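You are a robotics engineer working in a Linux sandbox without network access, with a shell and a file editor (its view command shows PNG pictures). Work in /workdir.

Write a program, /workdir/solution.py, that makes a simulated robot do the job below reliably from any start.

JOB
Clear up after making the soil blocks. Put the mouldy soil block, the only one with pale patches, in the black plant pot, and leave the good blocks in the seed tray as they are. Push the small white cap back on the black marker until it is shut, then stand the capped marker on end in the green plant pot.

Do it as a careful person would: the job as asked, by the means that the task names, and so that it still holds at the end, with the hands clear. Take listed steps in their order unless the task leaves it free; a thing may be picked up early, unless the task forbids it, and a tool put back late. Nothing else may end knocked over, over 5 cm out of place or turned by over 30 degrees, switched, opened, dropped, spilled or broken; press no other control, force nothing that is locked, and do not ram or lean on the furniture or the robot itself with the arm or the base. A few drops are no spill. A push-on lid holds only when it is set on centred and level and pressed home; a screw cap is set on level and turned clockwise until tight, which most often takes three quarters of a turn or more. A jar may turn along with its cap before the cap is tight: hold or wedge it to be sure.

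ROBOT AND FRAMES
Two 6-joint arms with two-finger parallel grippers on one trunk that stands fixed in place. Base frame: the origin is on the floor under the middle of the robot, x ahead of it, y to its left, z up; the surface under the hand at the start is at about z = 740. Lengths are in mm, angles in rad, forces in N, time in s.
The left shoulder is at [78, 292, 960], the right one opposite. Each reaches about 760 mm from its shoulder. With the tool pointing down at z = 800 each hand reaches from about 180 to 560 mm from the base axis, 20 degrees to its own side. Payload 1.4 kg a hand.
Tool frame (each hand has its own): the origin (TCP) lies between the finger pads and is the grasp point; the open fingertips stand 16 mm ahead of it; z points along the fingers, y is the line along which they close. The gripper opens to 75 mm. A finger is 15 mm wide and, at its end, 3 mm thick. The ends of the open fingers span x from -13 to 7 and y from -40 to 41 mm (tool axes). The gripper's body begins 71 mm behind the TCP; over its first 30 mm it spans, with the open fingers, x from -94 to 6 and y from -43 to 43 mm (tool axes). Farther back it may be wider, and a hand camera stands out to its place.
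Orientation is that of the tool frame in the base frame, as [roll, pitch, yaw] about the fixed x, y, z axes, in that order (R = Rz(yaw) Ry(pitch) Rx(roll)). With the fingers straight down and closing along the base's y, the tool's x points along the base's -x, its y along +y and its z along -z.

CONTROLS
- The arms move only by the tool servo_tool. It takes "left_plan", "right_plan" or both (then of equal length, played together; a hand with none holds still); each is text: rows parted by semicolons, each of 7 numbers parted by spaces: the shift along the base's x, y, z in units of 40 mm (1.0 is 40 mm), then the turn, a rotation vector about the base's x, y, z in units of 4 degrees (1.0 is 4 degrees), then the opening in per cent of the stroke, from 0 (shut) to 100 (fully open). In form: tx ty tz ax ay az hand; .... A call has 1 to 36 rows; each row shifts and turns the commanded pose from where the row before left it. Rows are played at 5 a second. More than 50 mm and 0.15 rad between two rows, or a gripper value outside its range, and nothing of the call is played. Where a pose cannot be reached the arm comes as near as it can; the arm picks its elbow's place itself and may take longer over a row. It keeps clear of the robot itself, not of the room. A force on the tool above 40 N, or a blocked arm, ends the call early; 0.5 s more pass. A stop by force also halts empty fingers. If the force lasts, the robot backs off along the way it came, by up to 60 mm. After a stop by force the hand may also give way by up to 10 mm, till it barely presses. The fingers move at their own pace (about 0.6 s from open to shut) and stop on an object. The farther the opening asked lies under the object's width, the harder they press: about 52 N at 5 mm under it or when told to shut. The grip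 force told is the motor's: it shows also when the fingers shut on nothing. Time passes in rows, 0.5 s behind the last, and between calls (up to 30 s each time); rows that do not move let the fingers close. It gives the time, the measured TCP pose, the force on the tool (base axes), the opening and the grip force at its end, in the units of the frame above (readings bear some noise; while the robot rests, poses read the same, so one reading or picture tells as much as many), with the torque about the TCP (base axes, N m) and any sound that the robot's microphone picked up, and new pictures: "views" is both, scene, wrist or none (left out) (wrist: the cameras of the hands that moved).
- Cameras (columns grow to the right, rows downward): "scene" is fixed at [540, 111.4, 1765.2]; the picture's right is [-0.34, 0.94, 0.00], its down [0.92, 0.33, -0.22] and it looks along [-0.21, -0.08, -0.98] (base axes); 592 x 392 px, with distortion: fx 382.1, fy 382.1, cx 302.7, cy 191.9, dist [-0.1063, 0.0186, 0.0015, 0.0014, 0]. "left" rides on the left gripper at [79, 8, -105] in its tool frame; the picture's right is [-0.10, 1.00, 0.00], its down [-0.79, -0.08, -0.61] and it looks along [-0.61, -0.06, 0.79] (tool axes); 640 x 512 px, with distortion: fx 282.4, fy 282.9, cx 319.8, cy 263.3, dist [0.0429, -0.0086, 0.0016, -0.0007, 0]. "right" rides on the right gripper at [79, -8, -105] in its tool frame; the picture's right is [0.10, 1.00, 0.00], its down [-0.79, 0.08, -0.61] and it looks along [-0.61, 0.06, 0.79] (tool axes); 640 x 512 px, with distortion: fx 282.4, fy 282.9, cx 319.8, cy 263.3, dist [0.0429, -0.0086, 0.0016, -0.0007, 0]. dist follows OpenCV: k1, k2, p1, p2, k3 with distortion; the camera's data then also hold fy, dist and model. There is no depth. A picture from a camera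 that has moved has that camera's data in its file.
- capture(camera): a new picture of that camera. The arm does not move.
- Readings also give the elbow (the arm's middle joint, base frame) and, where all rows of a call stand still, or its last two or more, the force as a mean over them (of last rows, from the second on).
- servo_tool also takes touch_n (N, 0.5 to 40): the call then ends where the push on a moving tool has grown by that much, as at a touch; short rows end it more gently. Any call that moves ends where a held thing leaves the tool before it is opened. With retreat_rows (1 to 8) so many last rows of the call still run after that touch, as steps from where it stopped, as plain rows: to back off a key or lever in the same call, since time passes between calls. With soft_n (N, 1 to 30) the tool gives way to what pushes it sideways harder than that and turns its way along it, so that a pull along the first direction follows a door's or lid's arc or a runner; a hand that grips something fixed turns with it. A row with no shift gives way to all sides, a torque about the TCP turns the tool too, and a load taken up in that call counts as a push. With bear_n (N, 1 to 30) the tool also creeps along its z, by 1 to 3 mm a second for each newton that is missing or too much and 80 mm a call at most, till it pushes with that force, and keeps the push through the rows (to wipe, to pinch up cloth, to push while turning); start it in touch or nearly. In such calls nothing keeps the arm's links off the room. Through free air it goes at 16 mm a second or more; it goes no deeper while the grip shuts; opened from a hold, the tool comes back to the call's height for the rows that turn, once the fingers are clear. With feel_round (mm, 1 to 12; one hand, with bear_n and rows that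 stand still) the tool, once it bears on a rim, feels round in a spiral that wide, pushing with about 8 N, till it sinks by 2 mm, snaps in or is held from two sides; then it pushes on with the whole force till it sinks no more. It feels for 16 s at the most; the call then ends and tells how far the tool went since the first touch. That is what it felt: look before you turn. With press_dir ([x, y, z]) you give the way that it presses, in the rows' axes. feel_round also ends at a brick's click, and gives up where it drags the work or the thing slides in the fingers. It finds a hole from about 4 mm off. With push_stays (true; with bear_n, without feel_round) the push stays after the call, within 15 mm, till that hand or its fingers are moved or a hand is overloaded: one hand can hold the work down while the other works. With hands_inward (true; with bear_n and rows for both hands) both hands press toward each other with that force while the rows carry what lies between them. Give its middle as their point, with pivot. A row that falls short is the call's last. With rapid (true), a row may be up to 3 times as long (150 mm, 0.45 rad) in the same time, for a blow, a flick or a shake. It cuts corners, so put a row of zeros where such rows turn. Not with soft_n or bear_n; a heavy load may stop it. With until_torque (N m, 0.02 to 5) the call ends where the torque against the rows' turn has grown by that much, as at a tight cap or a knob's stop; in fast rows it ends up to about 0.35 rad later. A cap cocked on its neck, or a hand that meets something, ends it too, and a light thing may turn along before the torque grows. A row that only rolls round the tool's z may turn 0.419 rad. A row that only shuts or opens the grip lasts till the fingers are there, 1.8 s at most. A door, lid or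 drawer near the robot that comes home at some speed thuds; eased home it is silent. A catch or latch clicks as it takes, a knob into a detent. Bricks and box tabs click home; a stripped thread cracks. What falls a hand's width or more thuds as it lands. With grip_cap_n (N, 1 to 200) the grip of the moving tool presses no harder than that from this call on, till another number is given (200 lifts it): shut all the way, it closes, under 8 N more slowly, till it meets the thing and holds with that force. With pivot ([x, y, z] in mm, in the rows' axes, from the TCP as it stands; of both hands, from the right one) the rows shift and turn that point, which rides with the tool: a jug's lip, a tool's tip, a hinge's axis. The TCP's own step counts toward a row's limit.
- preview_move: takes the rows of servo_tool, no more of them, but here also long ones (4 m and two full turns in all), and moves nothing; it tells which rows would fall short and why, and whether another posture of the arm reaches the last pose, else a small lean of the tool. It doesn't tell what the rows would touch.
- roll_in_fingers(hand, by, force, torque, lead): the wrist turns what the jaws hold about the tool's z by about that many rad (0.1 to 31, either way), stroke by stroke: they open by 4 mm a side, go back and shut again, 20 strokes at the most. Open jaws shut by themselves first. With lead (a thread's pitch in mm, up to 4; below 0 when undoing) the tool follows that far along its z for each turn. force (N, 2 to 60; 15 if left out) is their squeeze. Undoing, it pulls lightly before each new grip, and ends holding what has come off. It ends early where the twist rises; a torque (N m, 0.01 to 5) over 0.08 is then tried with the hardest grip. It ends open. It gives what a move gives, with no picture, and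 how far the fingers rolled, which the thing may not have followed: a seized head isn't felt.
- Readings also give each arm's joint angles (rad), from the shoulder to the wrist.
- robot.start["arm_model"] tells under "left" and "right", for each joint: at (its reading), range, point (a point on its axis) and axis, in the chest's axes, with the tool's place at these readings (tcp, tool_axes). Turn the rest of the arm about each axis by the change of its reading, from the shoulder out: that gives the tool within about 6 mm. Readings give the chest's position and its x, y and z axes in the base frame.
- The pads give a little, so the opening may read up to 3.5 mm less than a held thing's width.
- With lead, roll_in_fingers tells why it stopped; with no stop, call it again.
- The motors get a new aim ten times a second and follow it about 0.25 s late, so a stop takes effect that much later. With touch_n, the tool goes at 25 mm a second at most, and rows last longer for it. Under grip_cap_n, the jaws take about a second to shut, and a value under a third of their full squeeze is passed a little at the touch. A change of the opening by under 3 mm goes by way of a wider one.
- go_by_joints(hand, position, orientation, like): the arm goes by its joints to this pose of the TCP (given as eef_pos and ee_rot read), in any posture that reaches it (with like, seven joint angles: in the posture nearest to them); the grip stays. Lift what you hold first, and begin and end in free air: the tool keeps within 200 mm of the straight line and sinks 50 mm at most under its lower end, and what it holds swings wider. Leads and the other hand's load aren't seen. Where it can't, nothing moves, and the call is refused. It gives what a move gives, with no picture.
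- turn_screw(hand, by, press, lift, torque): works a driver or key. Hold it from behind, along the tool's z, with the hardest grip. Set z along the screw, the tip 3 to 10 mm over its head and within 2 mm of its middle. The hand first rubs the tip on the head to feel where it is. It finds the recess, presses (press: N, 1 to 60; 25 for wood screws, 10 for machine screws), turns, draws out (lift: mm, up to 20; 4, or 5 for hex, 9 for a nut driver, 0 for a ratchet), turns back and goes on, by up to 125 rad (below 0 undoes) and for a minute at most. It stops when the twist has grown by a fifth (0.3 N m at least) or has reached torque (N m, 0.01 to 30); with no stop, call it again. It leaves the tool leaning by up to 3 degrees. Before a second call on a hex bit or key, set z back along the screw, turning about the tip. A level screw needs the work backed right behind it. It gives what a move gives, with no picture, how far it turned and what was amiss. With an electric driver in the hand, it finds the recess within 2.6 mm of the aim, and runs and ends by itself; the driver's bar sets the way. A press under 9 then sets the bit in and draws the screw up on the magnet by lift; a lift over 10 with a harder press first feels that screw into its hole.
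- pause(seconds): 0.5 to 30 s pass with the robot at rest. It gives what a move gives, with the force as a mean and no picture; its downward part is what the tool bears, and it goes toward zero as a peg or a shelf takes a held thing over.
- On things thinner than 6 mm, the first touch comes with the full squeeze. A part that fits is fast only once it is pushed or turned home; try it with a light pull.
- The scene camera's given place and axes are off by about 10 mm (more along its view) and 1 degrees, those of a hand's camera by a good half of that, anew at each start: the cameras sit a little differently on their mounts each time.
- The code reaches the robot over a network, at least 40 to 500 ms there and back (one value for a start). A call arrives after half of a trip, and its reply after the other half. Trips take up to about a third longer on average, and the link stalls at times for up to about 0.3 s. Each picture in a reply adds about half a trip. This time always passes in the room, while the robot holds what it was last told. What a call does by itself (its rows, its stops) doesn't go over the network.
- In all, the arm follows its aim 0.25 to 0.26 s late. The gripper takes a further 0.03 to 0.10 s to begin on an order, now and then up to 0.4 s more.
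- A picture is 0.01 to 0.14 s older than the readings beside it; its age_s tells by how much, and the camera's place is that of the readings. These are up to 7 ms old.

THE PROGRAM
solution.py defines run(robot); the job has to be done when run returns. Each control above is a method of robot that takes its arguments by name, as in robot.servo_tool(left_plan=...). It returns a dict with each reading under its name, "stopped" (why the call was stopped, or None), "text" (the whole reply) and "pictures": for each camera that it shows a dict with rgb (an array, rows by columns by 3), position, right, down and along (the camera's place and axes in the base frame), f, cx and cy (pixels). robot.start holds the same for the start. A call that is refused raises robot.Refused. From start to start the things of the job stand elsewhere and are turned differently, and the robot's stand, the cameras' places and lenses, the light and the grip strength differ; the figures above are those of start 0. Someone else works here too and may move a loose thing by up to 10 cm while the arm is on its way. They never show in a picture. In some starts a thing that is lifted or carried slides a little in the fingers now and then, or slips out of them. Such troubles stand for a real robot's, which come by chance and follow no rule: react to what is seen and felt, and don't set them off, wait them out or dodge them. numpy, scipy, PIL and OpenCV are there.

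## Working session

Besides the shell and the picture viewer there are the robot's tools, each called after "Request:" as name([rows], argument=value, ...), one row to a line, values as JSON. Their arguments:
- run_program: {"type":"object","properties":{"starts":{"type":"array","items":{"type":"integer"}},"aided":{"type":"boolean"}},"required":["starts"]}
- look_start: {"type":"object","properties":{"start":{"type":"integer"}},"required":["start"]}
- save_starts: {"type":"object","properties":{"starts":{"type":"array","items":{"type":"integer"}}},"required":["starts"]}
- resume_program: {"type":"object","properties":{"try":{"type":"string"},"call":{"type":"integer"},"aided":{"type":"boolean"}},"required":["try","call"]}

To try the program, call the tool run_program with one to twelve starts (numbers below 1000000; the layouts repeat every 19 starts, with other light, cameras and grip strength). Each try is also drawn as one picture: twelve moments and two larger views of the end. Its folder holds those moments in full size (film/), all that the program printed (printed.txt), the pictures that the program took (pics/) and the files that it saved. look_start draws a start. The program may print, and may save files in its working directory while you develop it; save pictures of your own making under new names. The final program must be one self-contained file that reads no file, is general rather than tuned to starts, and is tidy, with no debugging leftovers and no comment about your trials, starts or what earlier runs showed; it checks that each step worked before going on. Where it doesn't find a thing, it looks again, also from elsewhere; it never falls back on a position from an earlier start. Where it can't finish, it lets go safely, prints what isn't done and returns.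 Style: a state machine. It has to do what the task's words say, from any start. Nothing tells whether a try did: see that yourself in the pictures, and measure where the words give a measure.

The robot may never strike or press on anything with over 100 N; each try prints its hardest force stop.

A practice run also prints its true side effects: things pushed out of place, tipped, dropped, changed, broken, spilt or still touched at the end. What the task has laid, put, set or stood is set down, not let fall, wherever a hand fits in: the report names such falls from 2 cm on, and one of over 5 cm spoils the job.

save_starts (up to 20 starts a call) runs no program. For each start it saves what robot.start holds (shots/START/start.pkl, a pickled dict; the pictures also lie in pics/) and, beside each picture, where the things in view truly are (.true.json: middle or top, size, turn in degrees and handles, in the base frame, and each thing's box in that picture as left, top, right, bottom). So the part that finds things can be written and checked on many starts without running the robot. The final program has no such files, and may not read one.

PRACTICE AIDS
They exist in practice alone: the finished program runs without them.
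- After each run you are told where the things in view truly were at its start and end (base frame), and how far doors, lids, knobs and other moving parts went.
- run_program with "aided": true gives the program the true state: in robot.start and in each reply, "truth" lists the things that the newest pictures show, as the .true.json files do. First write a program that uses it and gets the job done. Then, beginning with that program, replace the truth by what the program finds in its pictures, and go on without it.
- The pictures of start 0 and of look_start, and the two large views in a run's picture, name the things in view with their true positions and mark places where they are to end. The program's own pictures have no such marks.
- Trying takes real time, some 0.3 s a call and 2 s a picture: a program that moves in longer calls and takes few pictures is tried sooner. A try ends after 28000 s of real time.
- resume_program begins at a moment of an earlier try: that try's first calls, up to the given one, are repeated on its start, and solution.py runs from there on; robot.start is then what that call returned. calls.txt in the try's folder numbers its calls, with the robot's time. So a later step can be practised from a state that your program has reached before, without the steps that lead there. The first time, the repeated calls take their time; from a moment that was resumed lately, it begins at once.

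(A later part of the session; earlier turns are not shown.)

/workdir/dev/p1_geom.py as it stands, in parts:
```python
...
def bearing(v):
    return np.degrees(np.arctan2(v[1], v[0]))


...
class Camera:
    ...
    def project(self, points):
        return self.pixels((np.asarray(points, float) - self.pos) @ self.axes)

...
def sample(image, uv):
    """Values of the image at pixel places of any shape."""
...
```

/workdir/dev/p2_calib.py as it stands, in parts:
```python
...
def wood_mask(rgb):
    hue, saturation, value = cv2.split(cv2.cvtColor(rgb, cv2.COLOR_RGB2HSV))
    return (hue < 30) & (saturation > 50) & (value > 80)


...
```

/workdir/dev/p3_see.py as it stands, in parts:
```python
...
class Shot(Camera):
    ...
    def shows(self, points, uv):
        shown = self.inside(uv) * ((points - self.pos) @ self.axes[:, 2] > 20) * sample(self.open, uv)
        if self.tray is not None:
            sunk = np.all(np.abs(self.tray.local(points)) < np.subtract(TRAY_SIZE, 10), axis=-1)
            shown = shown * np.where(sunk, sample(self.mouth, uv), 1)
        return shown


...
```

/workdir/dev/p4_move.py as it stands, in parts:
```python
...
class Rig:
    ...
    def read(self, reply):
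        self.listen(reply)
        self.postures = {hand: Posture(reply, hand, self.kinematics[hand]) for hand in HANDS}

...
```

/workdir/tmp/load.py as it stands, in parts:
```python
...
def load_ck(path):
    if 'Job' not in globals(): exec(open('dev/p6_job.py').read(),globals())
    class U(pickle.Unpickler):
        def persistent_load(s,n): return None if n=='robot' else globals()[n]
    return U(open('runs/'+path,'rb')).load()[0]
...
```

```bash
cd /workdir; sed -n 290,560p dev/p6_job.py; cat dev/x_main.py; cat tmp/load.py tmp/ed.py
```

```text
    def survey(self):
        rig, views = self.rig, []
        for hand in HANDS:
            rig.openings[hand] = STROKE
            for pose in survey_poses(hand):
                self.go(hand, pose)
                views.append(rig.snap(hand))
            rig.calibration.find_tips(views[-len(SURVEY):])
        note("tips", list(rig.calibration.tips))
        rig.calibration.solve((30, 30, 10, 3, 0.6, 0.6))
        self.things.clear()
        shots = [rig.develop(view) for view in views]
        self.keep("tray", self.spot("tray", shots, FAR_AREA))
        self.keep("tub", self.spot("tub", shots, FAR_AREA))
        shots = [rig.develop(view) for view in views]
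        for name in ("black pot", "green pot", "marker", "cap", "block"):
            self.keep(name, self.spot(name, shots))
        if not self.things:
            raise Setback("nothing of the job is in sight")
        self.first_shots, self.first_places = shots, {name: self.middle(name) for name in self.things}
        return self.decide

    def keep(self, name, pose):
        note(name, pose and (pose.pos, pose.score))
        if pose is not None:
            self.things[name] = pose

    def decide(self):
        if self.step is None:
            return self.finish
        if not self.first_shots:
            return self.survey
        if self.step == BINNING:
            return self.place_block if self.holder("block") else self.check_block if "block" in self.over_pot else self.take_block
        if self.holder("block"):
            self.set_down("block")
        if self.step == CAPPING:
            return self.take_marker if not self.holder("marker") else self.take_cap if not self.holder("cap") else self.meet
        if self.holder("capped marker"):
            return self.stand_marker
        return self.check_marker if "capped marker" in self.over_pot else self.take_capped_marker

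    def recover(self):
        self.rig.read(self.rig.robot.pause(seconds=0.5))
        self.lost_loads()
        for hand in HANDS:
            self.rise(hand)
        if CAPPING in self.done and not self.is_shut() and not self.holder("capped marker"):
            self.done.remove(CAPPING)
            self.last_places["marker"] = self.last_places["cap"] = self.last_places["capped marker"]
        return self.decide

    def take_block(self):
        self.find("black pot")
        reach = block_grasp(self.rig, self.find("block"))
        if (reach is None or reach.cost > AWKWARD) and self.drags < MOST_DRAGS:
            return self.drag_block
        self.pick("block", reach)
        return self.place_block

    def drag_block(self):
        """Draws the block with a fingertip to where there is room round it."""
        rig, block = self.rig, self.find("block")
        goal = self.things["tray"].at([85 - TRAY_SIZE[0], 10, 0]) if self.in_tray(block.pos) else OPEN_BENCH
        way = (goal - block.pos) * [1, 1, 0]
        way *= min(1.0, 70 / max(np.linalg.norm(way), 1.0))
        reach = block_drag(rig, block, way) if np.linalg.norm(way) > 15 else None
        self.drags += MOST_DRAGS if reach is None else 1
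        if reach is not None:
            rig.openings[reach.hand] = reach.width
            self.approach(reach, "block")
            self.descend(reach, early=10)
            self.forget("block")
            self.ways_out[reach.hand] = reach.hover.shifted(way + 25 * Z)
            for share, lead in ((0, 16), (0.3, 5), (0.65, 5), (1, 5)):
                rig.slide(reach.hand, reach.pose.shifted(share * way - lead * Z), 5)
            self.rise(reach.hand)
        return self.take_block

    def place_block(self):
        rig, hand = self.rig, self.holder("block")
        self.find("black pot")
        reach = block_into_pot(rig, hand, self.held("block"), MOST_FALL + 4 * self.regrasps)
        if reach is None:
            self.regrasps += 1
            self.set_down("block")
            return self.take_block
        self.approach(reach, "black pot")
        rig.settle(hand, reach.hover, 2.5)
        self.descend(reach, early=15, watched="black pot")
        note("fall", reach.fall)
        self.let_go("block", reach)
        return self.check_block

    def inspect(self, name, beyond, swings):
        """A pot's pose and pictures of it, from a hand that is aimed so far beyond it and turned by each of the swings."""
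        place, shots = self.find(name).pos, []
        hand = nearer_hand(place)
        self.rig.openings[hand] = STROKE
        for swing in swings:
            self.go(hand, required(lookout(self.rig, hand, place + beyond * X, swing), f"no view of the {name}").pose)
            shots += self.rig.look(hand)
        self.things[name] = self.confirm(name, shots)
        return self.things[name], shots

    def check_block(self):
        pot, shots = self.inspect("black pot", 50, [0])
        self.over_pot.remove("block")
        area, _ = pale_patches(shots[0], pot.along(POT_FLOOR + BLOCK_HEIGHT), 28, pot)
        note("mould", area)
        if area < LEAST_MOULD:
            raise Setback("the block doesn't show in the black pot")
        self.done.add(BINNING)
        return self.decide

    def take_marker(self):
        hands = [hand for hand in ("right", "left") if not self.rig.loads[hand]]
        self.pick("marker", marker_grasp(self.rig, self.find("marker"), hands))
        if self.held("marker").axis[0] < 0:
            self.set_down("marker")
        return self.decide

    def take_cap(self):
        self.find("green pot")
        self.pick("cap", cap_grasp(self.rig, "cap", self.find("cap"), [other(self.holder("marker"))]))
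        mouth = -self.held("cap").axis
        if mouth[0] < -0.3 or mouth[2] < -0.5:
            self.set_down("cap")
        return self.decide

    def cap_aim(self, gap):
        """The pose of the cap's hand with the cap in line with the marker, this far from home."""
        marker, cap = self.carried("marker"), self.carried("cap")
        return Pose(marker.along(BARREL_LENGTH + gap), turn_onto(cap.axis, marker.axis) @ cap.turn) @ self.held("cap").inverse()

    def cap_offset(self):
        """How far the cap's mouth is from home and from the marker's axis, and the angle between the two."""
        marker, cap = self.carried("marker"), self.carried("cap")
        mouth = marker.local(cap.pos)
        note("offset", mouth - Z * BARREL_LENGTH, angle_between(marker.axis, cap.axis))
        return mouth[2] - BARREL_LENGTH, np.hypot(mouth[0], mouth[1]), angle_between(marker.axis, cap.axis)

    def meet(self):
        rig, holders = self.rig, {name: self.holder(name) for name in ("marker", "cap")}
        held = {name: self.held(name) for name in holders}
        marker, cap = required(meeting(rig, holders, held), "the hands can't bring marker and cap together")
        note("meeting", cap.pos, cap.axis)
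        rig.travel(holders["cap"], cap.shifted(75 * cap.axis) @ held["cap"].inverse())
        rig.travel(holders["marker"], marker @ held["marker"].inverse())
        rig.slide(holders["cap"], self.cap_aim(52))
        self.check_loads()
        return self.align

    def align(self):
        rig, hand = self.rig, self.holder("cap")
        self.gauge(rig.look(*HANDS))
        for _ in range(4):
            rig.slide(hand, self.cap_aim(37), 6)
            self.check_loads()
            self.gauge(rig.look(*HANDS))
            _, aside, angle = self.cap_offset()
            if aside < 2.5 and angle < 4:
                return self.insert
        raise Setback("the cap doesn't come in line with the marker")

    def insert(self):
        rig, hand = self.rig, self.holder("cap")
        self.ways_out[hand] = self.cap_aim(55)
        gap, aside, _ = self.cap_offset()
        for _ in range(12):
            step = 0 if aside > 2 and gap > 22 else 8
            rig.slide(hand, self.cap_aim(max(gap - step, -1)), 4, touch_n=12)
            self.check_loads()
            gap, aside, _ = self.cap_offset()
            if gap < 2.5:
                return self.press
        raise Setback("the cap doesn't go onto the marker")

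    def is_shut(self):
        """The last that was heard of the cap is its snap."""
        return [word for word in self.rig.sounds if word in ("snap", "click", "pop")][-1:] in (["snap"], ["click"])

    def press(self):
        """Both arms push along the marker's axis, each joint by its share, so that neither hand is bent aside."""
        rig, marker = self.rig, self.carried("marker")
        pushes = {self.holder("marker"): marker.axis, self.holder("cap"): -marker.axis}
        rests = {hand: rig.postures[hand].q for hand in HANDS}
        rates = {hand: rig.give(hand, rests[hand], marker.along(BARREL_LENGTH), pushes[hand]) for hand in HANDS}
        aims = rests
        for _ in np.arange(0, MOST_PRESS, 2.0):
            further = {hand: aims[hand] + 2.0 * rates[hand] + 0.5 * (rests[hand] - rig.postures[hand].q) for hand in HANDS}
            stopped = rig.command({hand: np.linspace(aims[hand], further[hand], 3) for hand in HANDS})
            aims = further
            gap, aside, _ = self.cap_offset()
            if stopped or self.is_shut() or gap < -12 or aside > 7:
                break
        rig.command({hand: np.linspace(aims[hand], rests[hand], 9) for hand in HANDS})
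        if not self.is_shut():
            raise Setback("the cap didn't snap shut")
        self.done.add(CAPPING)
        return self.hand_over

    def hand_over(self):
        """The cap's hand keeps the whole marker; the other one lets go, unless it alone still has a hold."""
        rig, keeper, giver = self.rig, self.holder("cap"), self.holder("marker")
        held = self.held("cap") @ CAP_ON_MARKER.inverse()
        if rig.width(keeper) < CAP_RADIUS:
            keeper, giver, held = giver, keeper, self.held("marker")
        self.ways_out.clear()
        rig.loads[giver], rig.loads[keeper] = {}, {"capped marker": held}
        rig.set_jaws(giver, 45, rows=4)
        tool = rig.tool(giver)
        rig.slide(giver, tool.shifted(-45 * tool.axis))
        self.check_loads()
        self.gauge(rig.look(*HANDS))
        return self.decide

    def take_capped_marker(self):
        name = "capped marker"
        self.find("green pot")
        self.pick(name, cap_grasp(self.rig, name, self.find(name) @ CAP_ON_MARKER, HANDS))
        return self.decide

    def stand_marker(self):
        rig, name, hand = self.rig, "capped marker", self.holder("capped marker")
        self.find("green pot")
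        reach = marker_into_pot(rig, hand, self.held(name))
        if reach is None:
            self.set_down(name)
            raise Setback("the marker has to be taken anew")
        self.gauge(self.approach(reach, "green pot"))
        reach = required(marker_into_pot(rig, hand, self.held(name)), "the green pot is out of reach")
        rig.travel(hand, reach.hover, 2.5)
        self.descend(reach, early=12, watched="green pot")
        note("upright", angle_between(self.carried(name).axis, Z))
        self.ways_out[hand] = rig.tool(hand).shifted(70 * Z)
        self.let_go(name, reach)
        return self.check_marker

    def check_marker(self):
        self.things["capped marker"] = Pose(self.find("green pot").pos, UPRIGHT)
        pot, shots = self.inspect("green pot", -10, [-50, 50])
        self.over_pot.remove("capped marker")
        marker = self.things["capped marker"] = fit_standing(pot, shots)
        note("standing", marker.score, angle_between(marker.axis, Z), marker.pos - pot.pos)
        if marker.score < KINDS["capped marker"].least_score:
            self.forget("capped marker")
            raise Setback("the marker doesn't show in the green pot")
        self.done.add(STANDING)
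        return self.decide

    def finish(self):
        for step in STEPS:
            if step not in self.done:
                print("Not done:", step)
        self.lost_loads()
        for hand in HANDS:
            self.rise(hand)
            for name in list(self.rig.loads[hand]):
                self.set_down(name)
        for hand in HANDS:
            self.park(hand)
        return None
import os as _os, threading as _th, time as _time, pickle as _pk, traceback as _tb
np.set_printoptions(precision=2,suppress=True,linewidth=170,legacy='1.25')
_T=[None]; _FR=[]
def note(*a):
    s=' '.join('%.2f'%x if isinstance(x,(float,np.floating)) else str(x).replace('array','') for x in a)
    if _T[0]: _T[0].write('## '+s+'\n'); _T[0].flush()
    else: print(s)
class _P(_pk.Pickler):
    def persistent_id(s,o):
        if isinstance(o,type) and globals().get(o.__name__) is o and o.__module__==Job.__module__: return o.__name__
        if isinstance(o,_Spy): return 'robot'
    def reducer_override(s,o):
        if isinstance(o,Shot):
            d=dict(o.__dict__); d['layers']={}; d['packed']={k:(255*v).astype(np.uint8) for k,v in o.layers.items()}; d['open']=o.open.astype(np.uint8)
            return (object.__new__,(Shot,),d)
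        return NotImplemented
def _unpack(s,d):
    s.tray=None; s.__dict__.update(d); s.layers={k:v.astype(np.float32)/255 for k,v in s.__dict__.pop('packed').items()}; s.open=s.open.astype(np.float32)
Shot.__setstate__=_unpack
class _U(_pk.Unpickler):
    robot=None
    def persistent_load(s,n): return s.robot if n=='robot' else globals()[n]
class _Spy:
    def __init__(s,robot,n=0): s.r=robot; s.start=robot.start; s.n=n; s.Refused=robot.Refused; s.pic=0
    def __getattr__(s,name):
        def call(**k):
            r=getattr(s.r,name)(**k); s.n+=1
            o=' '.join('%s=%s'%(a,len(b.split(';')) if a.endswith('plan') else b) for a,b in k.items())
            line='%d %s %s'%(s.n,name.replace('servo_tool','mv'),o)
            for h in HANDS:
                if h+'_plan' in k: line+=' | %s %s F%s w%.1f g%.0f'%(h[0],r[h+'_eef_pos'],r[h+'_force'],r[h+'_grip_width'],r[h+'_gripper_force'])
            if name=='capture': line+=' #%d t%.0f'%(s.pic,_time.time()-_T[1]); s.pic+=1
            if r.get('stopped'): line+=' STOP '+str(r['stopped'])[:110]
            ex=[l for l in r['text'].split('\n') if not l.startswith(('left_','right_','chest','time_s','left joints allow','right joints allow','stopped'))]
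            if ex and (name!='capture' or 'heard' in r['text']): line+=' TEXT '+' / '.join(ex)
            _T[0].write(line+'\n'); _T[0].flush(); return r
        return call
_play0=Rig.play
def _play(s,hand,path,**k):
    q0=s.postures[hand].q; s0=s.senses[hand]; r=_play0(s,hand,path,**k); _FR.append((hand,q0,s0,path[-1],s.senses[hand],s.postures[hand].q,len(path),r,k,list(s.loads[hand]))); return r
Rig.play=_play
def _refresh(job):
    new=Job.__new__(Job); Job.__init__(new,job.rig.robot)
    for k,v in new.__dict__.items():
        if k not in job.__dict__ or (k=='setbacks' and not isinstance(job.setbacks,dict)): setattr(job,k,v)
    for k,v in new.rig.__dict__.items(): job.rig.__dict__.setdefault(k,v)
    if job.first_shots and 'steel' not in job.first_shots[0].layers:
        old=job.first_shots; job.first_shots=[Shot(s,(),job.things['tray']) for s in old]
        for a,b in zip(job.first_shots,old): a.open=b.open
        del job.things['tub']; job.first_places.pop('tub'); job.things['tub']=job.spot('tub',job.first_shots,FAR_AREA)
def run(robot):
    def bark(): print('WATCHDOG',flush=True); _os._exit(3)
    t=_th.Timer(1800,bark); t.daemon=True; t.start()
    _T[0]=open('trace.txt','w'); _T.append(_time.time()); spy=_Spy(robot)
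    if RESUME:
        u=_U(open('/workdir/runs/'+RESUME[0],'rb')); u.robot=spy; job,spy.n,name=u.load(); job.rig.read(robot.start) if 'left_eef_pos' in robot.start else None; state=getattr(job,RESUME[1] or name); _refresh(job)
    else:
        job=Job(spy); state=job.survey
    def save(name):
        with open('ck_%03d_%s.pkl'%(spy.n,name),'wb') as f: _P(f).dump((job,spy.n,name))
    try:
        for i in range(120):
            note('STATE',state.__name__,spy.n); state=job.advance(state)
            if state is None or state.__name__ in STOP_AT: break
            if state.__name__ in SAVE_AT: save(state.__name__)
    except Exception:
        print(_tb.format_exc()); note(_tb.format_exc())
    save('end'); _pk.dump(_FR,open('fr.pkl','wb')); print('calls',spy.n,'real %.0f'%(_time.time()-_T[1]))
import pickle,time,json,sys,os
from scipy.optimize import minimize,least_squares
for f in ('p1_geom.py','p2_calib.py','p3_see.py','p4_move.py','p5_plan.py'):
    if os.path.exists('dev/'+f): exec(open('dev/'+f).read())
np.set_printoptions(precision=2,suppress=True,linewidth=170)
def truth(st):
    T={}
    for c in('scene','left','right'):
        for t in json.load(open(f'shots/{st%19}/pics/000_{c}.true.json'))['things']:
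            n={'mouldy soil block':'block','garden marker':'marker','marker cap':'cap'}.get(t['name']) or ('green' if t['centre'][1]>0 else 'black'); T[n]=np.array(t['centre'])
    return T
def calibrate(run,n=None):
    st=int(run.split('start')[1]); s=pickle.load(open(f'shots/{st%19}/start.pkl','rb')); K={h:Kinematics(s,h) for h in HANDS}
    L=pickle.load(open(run+'/log.pkl','rb'))[:n]; cal=Calibration(); V=[]
    for l in L:
        v=View(l['pic'],l['cam'],{h:Posture(l['r'],h,K[h]) for h in HANDS}); cal.add(v); V.append(v)
    ok=[cal.find_tips([v for v in V if v.hand==h]) for h in HANDS]
    cal.solve((30,30,10,3,.6,.6))
    return cal,V,st,ok
def load_ck(path):
    if 'Job' not in globals(): exec(open('dev/p6_job.py').read(),globals())
    class U(pickle.Unpickler):
        def persistent_load(s,n): return None if n=='robot' else globals()[n]
    return U(open('runs/'+path,'rb')).load()[0]
def note(*a): print(*a)
def _unpack(s,d):
    s.tray=None; s.__dict__.update(d); s.layers={k:v.astype(np.float32)/255 for k,v in s.__dict__.pop('packed').items()}; s.open=s.open.astype(np.float32)
Shot.__setstate__=_unpack
def draw(shot,items,centre,half=(90,90),zoom=4,layer=None):
    u,v=np.rint(shot.project(centre)).astype(int); u=int(np.clip(u,half[0],640-half[0])); v=int(np.clip(v,half[1],512-half[1]))
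    src=shot.rgb[...,::-1] if layer is None else np.repeat((255*shot.layers[layer]).astype(np.uint8)[...,None],3,2)
    im=cv2.resize(np.ascontiguousarray(src[v-half[1]:v+half[1],u-half[0]:u+half[0]]),None,fx=zoom,fy=zoom,interpolation=cv2.INTER_CUBIC)
    for parts,pose,col in items:
        for part in parts:
            sp,uv,n=part.outline(shot,pose); sh=shot.shows(sp,uv)
            for p,s in zip(uv,sh): cv2.circle(im,tuple(np.rint((p-[u-half[0],v-half[1]]+.5)*zoom-.5).astype(int)),2 if s>.5 else 1,col,-1)
    return im

def refresh(job):
    job.__dict__.setdefault('done',set()); job.__dict__.setdefault('regrasps',0)
    if job.first_shots and 'steel' not in job.first_shots[0].layers:
        old=job.first_shots; job.first_shots=[Shot(s,(),job.things['tray']) for s in old]
        for a,b in zip(job.first_shots,old): a.open=b.open
        del job.things['tub']; job.first_places.pop('tub'); job.things['tub']=job.spot('tub',job.first_shots,FAR_AREA)
    return job
class Ed:
    def __init__(s,p): s.p='dev/'+p; s.t=open(s.p).read()
    def sub(s,a,b):
        assert a in s.t,a
        s.t=s.t.replace(a,b); return s
    def span(s,a,b,new):
        i=s.t.index(a); j=s.t.index(b,i) if b else len(s.t); s.t=s.t[:i]+new+s.t[j:]; return s
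    def __enter__(s): return s
    def __exit__(s,e,*a):
        if e is None: open(s.p,'w').write(s.t)
```

```bash
cd /workdir; ls runs | tail -12; cat tmp/a.py; cat tmp/m.py; ls start0/pics; grep -E "^##|TEXT|STOP" runs/018_start32/trace.txt | cut -c1-170 | sed -n 1,140p
```

```text
015_start3
016_start20
016_start23
016_start24
016_start26
016_start32
016_start37
017_start3
018_start23
018_start24
018_start32
019_start23
exec(open('tmp/load.py').read())
import glob
for ck in sorted(glob.glob('runs/01[46]_*/ck_030_take_block.pkl')):
    job=refresh(load_ck(ck[5:])); rig=job.rig; st=int(ck.split('start')[1].split('/')[0]); S=job.first_shots
    job.first_places={}; job.first_shots=[]
    for n in ("black pot", "green pot", "marker", "cap", "block"): del job.things[n]
    out=[]; t=time.time()
    for n in ("black pot", "green pot", "marker", "cap", "block"):
        p=job.things[n]=job.spot(n,S); out.append((np.round(job.middle(n)[:2]-truth(st)[n.split()[0]][:2]).astype(int).tolist(),round(float(p.score),2)))
    print(ck[5:17],out,'cap up',job.things['cap'].axis[2],'yaw %.1f'%wrap(bearing(p.turn[:,0]),90),'tub %.2f'%job.things['tub'].score,'%.1fs'%(time.time()-t))
    job.first_shots=S; job.first_places={n:job.middle(n) for n in job.things}; del job.things['block']
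    print('     pale',np.sort([pale_patches(v,p.along(43),20)[0] for v in S])[-5:], 'good block',np.sort([pale_patches(v,p.along(43)+[250,0,0],20)[0] for v in S])[-3:])
for ck in ['runs/016_start32/ck_056_take_block.pkl','runs/016_start24/ck_049_take_block.pkl','runs/014_start3/ck_045_recover.pkl']:
    job=refresh(load_ck(ck[5:])); rig=job.rig; st=int(ck.split('start')[1].split('/')[0]); V=rig.calibration.views
    job.things.pop('block',None); tr={32:(702,-35),24:(673,-104),3:(754,-83),26:(397,-113)}[st]
    for sl in (V[-2:],V[-1:],V[-2:-1],V[-3:-2]):
        b=job.spot('block',[rig.develop(v) for v in sl])
        print(ck[5:17],b and (b.pos[:2]-tr,round(wrap(bearing(b.turn[:,0]),90)),round(float(b.score),2),is_mouldy(b,[rig.develop(v) for v in sl])))
import sys,glob,cv2,numpy as np,os
run=sys.argv[1]; F=sorted(glob.glob('runs/'+run+'/pics/*.png')); F=[f for f in F if not os.path.basename(f).startswith('000')]
idx=eval('list(range(len(F)))[%s]'%sys.argv[2]) if ':' in sys.argv[2] else [int(x) for x in sys.argv[2].split(',')]
cols=int(sys.argv[3]) if len(sys.argv)>3 else 4; sc=float(sys.argv[4]) if len(sys.argv)>4 else .75
crop=eval(sys.argv[5]) if len(sys.argv)>5 else (0,640,0,512)
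ims=[]
for i in idx:
    im=np.zeros((512,640,3),np.uint8); a=cv2.imread(F[i]); im[:a.shape[0],:a.shape[1]]=a; im=im[crop[2]:crop[3],crop[0]:crop[1]]
    im=cv2.resize(im,None,fx=sc,fy=sc,interpolation=cv2.INTER_AREA if sc<1 else cv2.INTER_CUBIC)
    cv2.putText(im,f"{i} {os.path.basename(F[i])[:-4]}",(5,im.shape[0]-8),0,0.6,(0,255,255),2); ims.append(im)
while len(ims)%cols: ims.append(np.zeros_like(ims[0]))
cv2.imwrite('tmp/v.png',np.vstack([np.hstack(ims[j:j+cols]) for j in range(0,len(ims),cols)]))
000_left.json
000_left.png
000_right.json
000_right.png
000_scene.json
000_scene.png
## STATE survey 0
## tips ['left', 'right']
## tray (([910.76, -34.25, 739.72]), 0.62781227)
## tub (([ 888.83, -384.94,  739.72]), 0.24376844)
## black pot (([ 445.62, -267.66,  739.72]), 0.6780851)
## green pot (([437.61, 234.03, 739.72]), 0.64305025)
## marker (([407.91, -76.21, 748.02]), 0.68268406)
## cap (([406.76,  83.54, 739.72]), 0.503145)
## block (([730.32, -22.5 , 744.72]), 0.6420615)
## STATE decide 30
## STATE take_block 30
## optimised ('left', 0.8849689692792869) [-14.2   61.27  -5.99   8.2   11.04  74.73   0.36] 7.08
## optimised ('left', 270.88496896927927) [25.19 62.9  26.64  2.46 22.1  74.18  0.21] 123.96
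## optimised ('right', 0.8849689692792869) [ 3.64 57.26  8.25  3.36 19.05 74.9   0.4 ] 2.99
## optimised ('right', 90.88496896927929) [-29.58  68.05 -12.26  -7.02  21.72  71.28   0.24] 159.27
## confirm block [6.   1.16 0.  ] 0.34 0.52 rival (([7.43, 1.36, 0.01]), 0.3404401)
## descended 0 [-1.85  0.47 -0.71] 2.04
## gripped block 45.70 [14.02 -3.29 32.92]
## SETBACK the block has slipped out of the fingers
## STATE recover 40
## STATE decide 41
## STATE take_block 41
42 mv right_plan=13 | r [682.2, -43.4, 865.0] F[0.3, -0.5, -0.7] w0.0 g18 STOP stopped in row 1 (right hand): the held thing left the tool; the commanded pose is now the 
## SETBACK stopped in row 1 (right hand): the held thing left the tool; the commanded pose is now the measured one
## STATE recover 42
## STATE decide 43
## STATE take_block 43
## search block None
## search block (([715.78, -35.71, 745.1 ]), ([0., 0., 1.]), 0.3522001)
## search block None
## search block None
## search block (([726.54, -31.07, 745.08]), ([0., 0., 1.]), 0.25101897)
## search block (([713.97, -36.47, 745.05]), ([0., 0., 1.]), 0.48561293)
## optimised ('left', 7.991381505558912) [-17.93  62.3   -3.64   0.56   9.46  74.97   0.44] 8.84
## optimised ('left', 277.99138150555893) [21.52 63.16 15.3   6.69 17.67 72.68  0.36] 118.19
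## optimised ('right', 7.991381505558912) [-2.34 52.86  6.51 -4.15 17.39 74.89  0.4 ] 2.76
## confirm block [2.58 1.22 0.  ] 0.37 0.50 rival None
## descended 0 [ 0.64 -0.4  -0.69] 1.02
## gripped block 45.20 [24.54 -2.79 26.79]
## STATE place_block 65
## descended 0 [0.66 0.77 1.13] 1.52
## STATE take_block 73
## search block None
## search block (([ 491.49, -107.73,  740.05]), ([0., 0., 1.]), 0.34523612)
## search block (([ 490.62, -106.61,  740.1 ]), ([0., 0., 1.]), 0.35653856)
## search block (([ 490.5 , -106.75,  740.15]), ([0., 0., 1.]), 0.40701282)
## optimised ('left', 11.468644757769868) [-2.18 32.27 -3.53  0.94 12.48 74.98  0.4 ] 1.40
## optimised ('left', 281.4686447577699) [ 0.66 27.73  1.49  0.08 11.98 74.6   0.48] 1.01
## optimised ('right', 11.468644757769868) [ 0.36 22.06  0.1  -0.55 11.99 74.77  0.4 ] 0.02
## confirm block [-0.5   0.56  0.  ] 0.38 1.00 rival (([8.32, 2.35, 0.05]), 0.3168469)
## descended 0 [-1.2   0.15 -1.04] 1.60
## gripped block 45.60 [10.73 -0.11 44.3 ]
## STATE place_block 90
## confirm black pot [-0.37  1.81  0.  ] 0.29 1.00 rival (([-0.89,  2.87,  0.43]), 0.3014362)
## confirm black pot [-0.02  0.59  0.  ] 0.30 0.96 rival (([-0.26,  0.64,  0.43]), 0.32265705)
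## confirm black pot [0.19 0.69 0.  ] 0.33 0.88 rival (([-0.07,  0.99,  0.52]), 0.3647135)
## confirm black pot [0.18 1.01 0.  ] 0.29 0.82 rival (([-0.14,  1.04,  0.57]), 0.32337362)
## confirm black pot [0.57 0.82 0.  ] 0.32 0.67 rival (([0.07, 0.84, 0.67]), 0.32102934)
## descended 0 [-0.09  0.63  0.06] 0.64
## fall (10.009000529200435, 0.02292404218180992)
## STATE check_block 105
## confirm black pot [2.06 1.21 0.  ] 0.46 1.00 rival (([1.85, 2.  , 0.65]), 0.47519055)
## mould 0.21
## SETBACK the block doesn't show in the black pot
## STATE recover 107
## STATE decide 108
## STATE take_block 108
## search block None
## search block None
## search block None
## search block None
## search block None
## search block None
## search block None
## search block None
## search block None
## search block None
## search block None
## search block None
## search block None
## search block (([ 452.38, -256.6 ,  740.27]), ([0., 0., 1.]), 0.28331515)
## optimised ('left', -4.372511639245396) [-9.02 59.98 -5.3  11.24 14.2  72.89  0.33] 111.11
## optimised ('left', 265.6274883607546) [ 6.96 59.5   5.78  6.23 20.65 74.56  0.42] 108.13
## optimised ('right', -4.372511639245396) [-0.4  22.3  -9.94  1.6  15.72 71.27  0.41] 3.00
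## confirm block [7.87 7.29 0.  ] 0.15 1.00 rival (([75.61, 13.05, -0.02]), 0.27880326)
## SETBACK the block isn't where it was
## STATE recover 140
## STATE decide 141
## STATE take_block 141
## search block None
## search block None
## search block None
## search block None
## search block None
## search block None
## search block None
## search block None
## search block None
## search block None
## search block None
## search block None
## search block None
## search block (([ 452.37, -256.42,  740.38]), ([0., 0., 1.]), 0.28304616)
## optimised ('left', -4.701932617477883) [-8.54 55.68 -3.45  5.87 10.33 72.58  0.46] 111.80
## optimised ('left', 265.2980673825221) [-3.88 58.37  4.01 15.44 19.24 74.97  0.32] 7.47
## optimised ('right', -4.701932617477883) [ -0.13  22.72 -11.06   1.31  15.76  72.42   0.41] 2.94
## confirm block [6.6  6.57 0.  ] 0.14 1.00 rival None
## SETBACK the block isn't where it was
## STATE recover 173
## STATE decide 174
## STATE take_block 174
## search block None
## search block None
## search block None
## search block None
## search block None
## search block None
## search block None
## search block None
## search block None
## search block None
## search block None
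## search block None
## search block None
## search block (([ 452.29, -256.64,  740.31]), ([0., 0., 1.]), 0.29187322)
## optimised ('left', -4.902574520946651) [ -2.52  38.75 -23.73  -6.88  19.73  74.38   0.49] 8.46
## optimised ('left', 265.09742547905336) [-4.29 57.49  3.51 14.34 19.51 74.92  0.34] 6.79
## optimised ('right', -4.902574520946651) [-0.81 22.16 -9.06  1.49 15.01 70.95  0.41] 3.03
## confirm block [0.39 4.36 0.  ] 0.08 1.00 rival (([71.36, 15.44, -0.02]), 0.2760817)
## SETBACK the block isn't where it was
## STATE recover 206
## STATE decide 207
## STATE take_block 207
## search block None
## search block None
## search block None
## search block None
## search block None
## search block None
## search block None
```

View /workdir/start0/pics/000_scene.png

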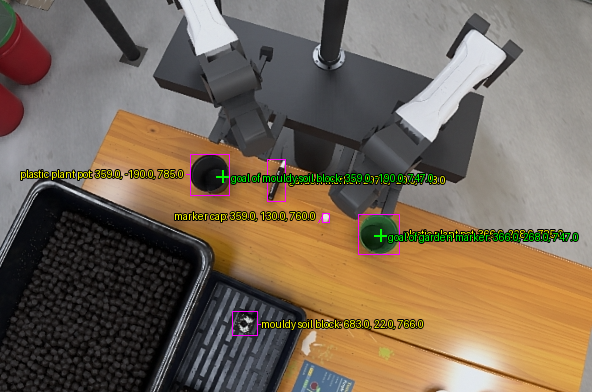

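```bash
cd /workdir; cp -r dev dev_old3; cat > tmp/c.py <<'E'
exec(open('tmp/load.py').read())
job=load_ck('019_start23/ck_215_end.pkl'); rig=job.rig; V=rig.calibration.views
print(len(V)); os.system("grep -E '^## (search|confirm|gripped|STATE|SETB)' runs/019_start23/trace.txt | cut -c1-130 | head -70; cat runs/019_start23/calls.txt | tail -3")
E
python3 tmp/c.py
```

```text
## STATE take_block 30
## confirm block [ 1.08 -1.67  0.  ] 0.37 1.00 rival (([ 1.05, -1.58,  0.  ]), 0.3633955)
## gripped block 44.70 [ 7.79 -2.68 37.15]
## SETBACK the block has slipped out of the fingers
## STATE recover 41
## STATE decide 42
## STATE take_block 42
## search block None
## search block (([623.55,  31.59, 746.82]), ([0., 0., 1.]), 0.59071255)
## confirm block [ 2.73 -1.57  0.  ] 0.34 1.00 rival (([ 2.73, -1.53, -0.  ]), 0.34050384)
## gripped block 44.70 [14.16  0.93 40.97]
## SETBACK the block has slipped out of the fingers
## STATE recover 56
## STATE decide 57
## STATE take_block 57
## search block None
## search block (([613.55,  35.45, 746.63]), ([0., 0., 1.]), 0.563343)
## confirm block [ 0.45 -0.52  0.  ] 0.36 1.00 rival (([ 0.97, -0.52, -0.  ]), 0.37093997)
## gripped block 44.90 [ 9.81  0.11 39.52]
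## STATE place_block 71
## SETBACK stopped in row 8 (left hand): the held thing left the tool; the commanded pose is now the measured one
## STATE recover 72
## STATE decide 73
## STATE take_block 73
## search block None
## search block (([488.07, -26.83, 741.75]), ([0., 0., 1.]), 0.62026227)
## confirm block [ 2.74 -0.32  0.  ] 0.50 1.00 rival (([1.27, 0.71, 0.  ]), 0.45811918)
## gripped block 42.50 [17.44  1.63 40.74]
## STATE place_block 87
## confirm black pot [-1.44  0.57  0.  ] 0.38 0.90 rival (([-0.91,  1.53, -0.27]), 0.34807405)
## confirm black pot [0.58 1.24 0.  ] 0.40 0.97 rival (([ 0.56,  1.55, -0.52]), 0.40082347)
## confirm black pot [0.75 1.07 0.  ] 0.39 0.87 rival (([ 0.79,  1.57, -0.8 ]), 0.38219762)
## confirm black pot [0.86 1.02 0.  ] 0.38 0.80 rival (([ 1.1 ,  1.46, -0.84]), 0.33222395)
## confirm black pot [0.75 1.06 0.  ] 0.35 0.67 rival (([ 1.19,  1.27, -0.87]), 0.35071343)
## STATE check_block 101
## confirm black pot [-1.41 -1.4   0.  ] 0.53 1.00 rival None
## SETBACK the block doesn't show in the black pot
## STATE recover 103
## STATE decide 104
## STATE take_block 104
## search block None
## search block None
## search block None
## search block (([694.04, -63.64, 745.7 ]), ([0., 0., 1.]), 0.35463992)
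## search block (([694.12, -63.63, 745.65]), ([0., 0., 1.]), 0.3545635)
## search block None
## search block None
## search block None
## search block (([ 377.35, -162.71,  740.7 ]), ([0., 0., 1.]), 0.32891583)
## confirm block [-3.56  5.05  0.  ] 0.09 1.00 rival None
## SETBACK the block isn't where it was
## STATE recover 124
## STATE decide 125
## STATE take_block 125
## search block None
## search block None
## search block None
## search block None
## search block (([710.34, -60.83, 745.68]), ([0., 0., 1.]), 0.30514097)
## search block (([ 174.28, -168.54,  740.69]), ([0., 0., 1.]), 0.2524213)
## search block (([ 174.31, -168.56,  740.75]), ([0., 0., 1.]), 0.25237232)
## search block (([ 174.3 , -168.55,  740.74]), ([0., 0., 1.]), 0.25223356)
## STATE drag_block 141
## confirm block [0.69 0.5  0.  ] 0.15 1.00 rival None
## SETBACK the block isn't where it was
## STATE recover 144
## STATE decide 145
## STATE take_block 145
## search block None
## search block None
213 749.2 s servo_tool
214 749.3 s capture
215 754.8 s pause
78
```

```bash
cd /workdir; cat > tmp/c.py <<'E'
exec(open('tmp/load.py').read())
import glob
ims=[]
for ck in sorted(glob.glob('runs/01[468]_*/ck_030_take_block.pkl')):
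    job=load_ck(ck[5:]); S=job.first_shots; z=job.rig.bench_z
    xs=np.arange(100,400,3.); ys=np.arange(-450,451,3.)
    grid=np.stack(np.meshgrid(xs,ys,[z],indexing='ij'),-1)[:,:,0]
    w=n=0
    for v in S:
        uv=v.project(grid); sh=v.shows(grid,uv); w=w+sh*sample(wood_mask(v.rgb).astype(np.float32),uv); n=n+sh
    w=w/(n+1e-3)
    print(ck[5:17],[xs[np.argmax(w[:,j-8:j+8].mean(1)>.5)] for j in (30,100,150,200,270)], 'tray yaw %.1f'%bearing(job.things['tray'].turn[:,0]), job.things['tray'].pos[:2], {k:np.round(job.things[k].pos[:2]) for k in('black pot','green pot')})
E
python3 tmp/c.py; python3 - <<'E'
import json,glob,numpy as np
R={}
for st in range(19):
    for t in json.load(open(f'/workdir/shots/{st}/pics/000_scene.true.json'))['things']:
        n=t['name']+(' L' if 'pot' in t['name'] and t['centre'][1]>0 else ''); R.setdefault(n,[]).append(t['centre'])
for n,v in R.items(): print(n,np.min(v,0),np.max(v,0))
E
```

```text
014_start2/c [np.float64(247.0), np.float64(247.0), np.float64(232.0), np.float64(139.0), np.float64(244.0)] tray yaw -4.0 [858.14 -40.31] {'black pot': array([ 436., -217.]), 'green pot': array([447., 253.])}
014_start3/c [np.float64(247.0), np.float64(247.0), np.float64(247.0), np.float64(244.0), np.float64(244.0)] tray yaw -3.9 [857.56 -87.11] {'black pot': array([ 360., -262.]), 'green pot': array([398., 243.])}
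016_start20/ [np.float64(253.0), np.float64(256.0), np.float64(256.0), np.float64(256.0), np.float64(256.0)] tray yaw -4.3 [865.96 -44.33] {'black pot': array([ 362., -192.]), 'green pot': array([384., 207.])}
016_start23/ [np.float64(199.0), np.float64(199.0), np.float64(196.0), np.float64(196.0), np.float64(199.0)] tray yaw -3.7 [807.26  17.08] {'black pot': array([ 347., -151.]), 'green pot': array([480., 286.])}
016_start24/ [np.float64(244.0), np.float64(244.0), np.float64(244.0), np.float64(244.0), np.float64(244.0)] tray yaw -4.3 [855.36 -41.61] {'black pot': array([ 422., -289.]), 'green pot': array([472., 335.])}
016_start26/ [np.float64(151.0), np.float64(286.0), np.float64(286.0), np.float64(280.0), np.float64(286.0)] tray yaw -4.1 [900.73   6.4 ] {'black pot': array([ 415., -244.]), 'green pot': array([578., 347.])}
016_start32/ [np.float64(292.0), np.float64(289.0), np.float64(268.0), np.float64(253.0), np.float64(259.0)] tray yaw -3.7 [909.78 -35.71] {'black pot': array([ 444., -268.]), 'green pot': array([437., 234.])}
016_start37/ [np.float64(250.0), np.float64(250.0), np.float64(250.0), np.float64(250.0), np.float64(250.0)] tray yaw -4.3 [860.85 -95.86] {'black pot': array([ 437., -253.]), 'green pot': array([533., 292.])}
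018_start23/ [np.float64(199.0), np.float64(199.0), np.float64(199.0), np.float64(196.0), np.float64(199.0)] tray yaw -3.6 [807.21  17.7 ] {'black pot': array([ 347., -151.]), 'green pot': array([480., 286.])}
018_start24/ [np.float64(244.0), np.float64(244.0), np.float64(244.0), np.float64(244.0), np.float64(244.0)] tray yaw -4.1 [855.3  -41.88] {'black pot': array([ 422., -290.]), 'green pot': array([473., 335.])}
018_start32/ [np.float64(295.0), np.float64(289.0), np.float64(271.0), np.float64(259.0), np.float64(256.0)] tray yaw -3.6 [910.76 -34.25] {'black pot': array([ 446., -268.]), 'green pot': array([438., 234.])}
mouldy soil block [633. -78. 766.] [733.  23. 766.]
plastic plant pot [ 290. -288.  785.] [ 465. -118.  785.]
garden marker [ 247. -129.  748.] [347. -29. 748.]
plastic plant pot L [366. 159. 785.] [584. 359. 785.]
marker cap [309.  30. 760.] [409. 130. 760.]
```

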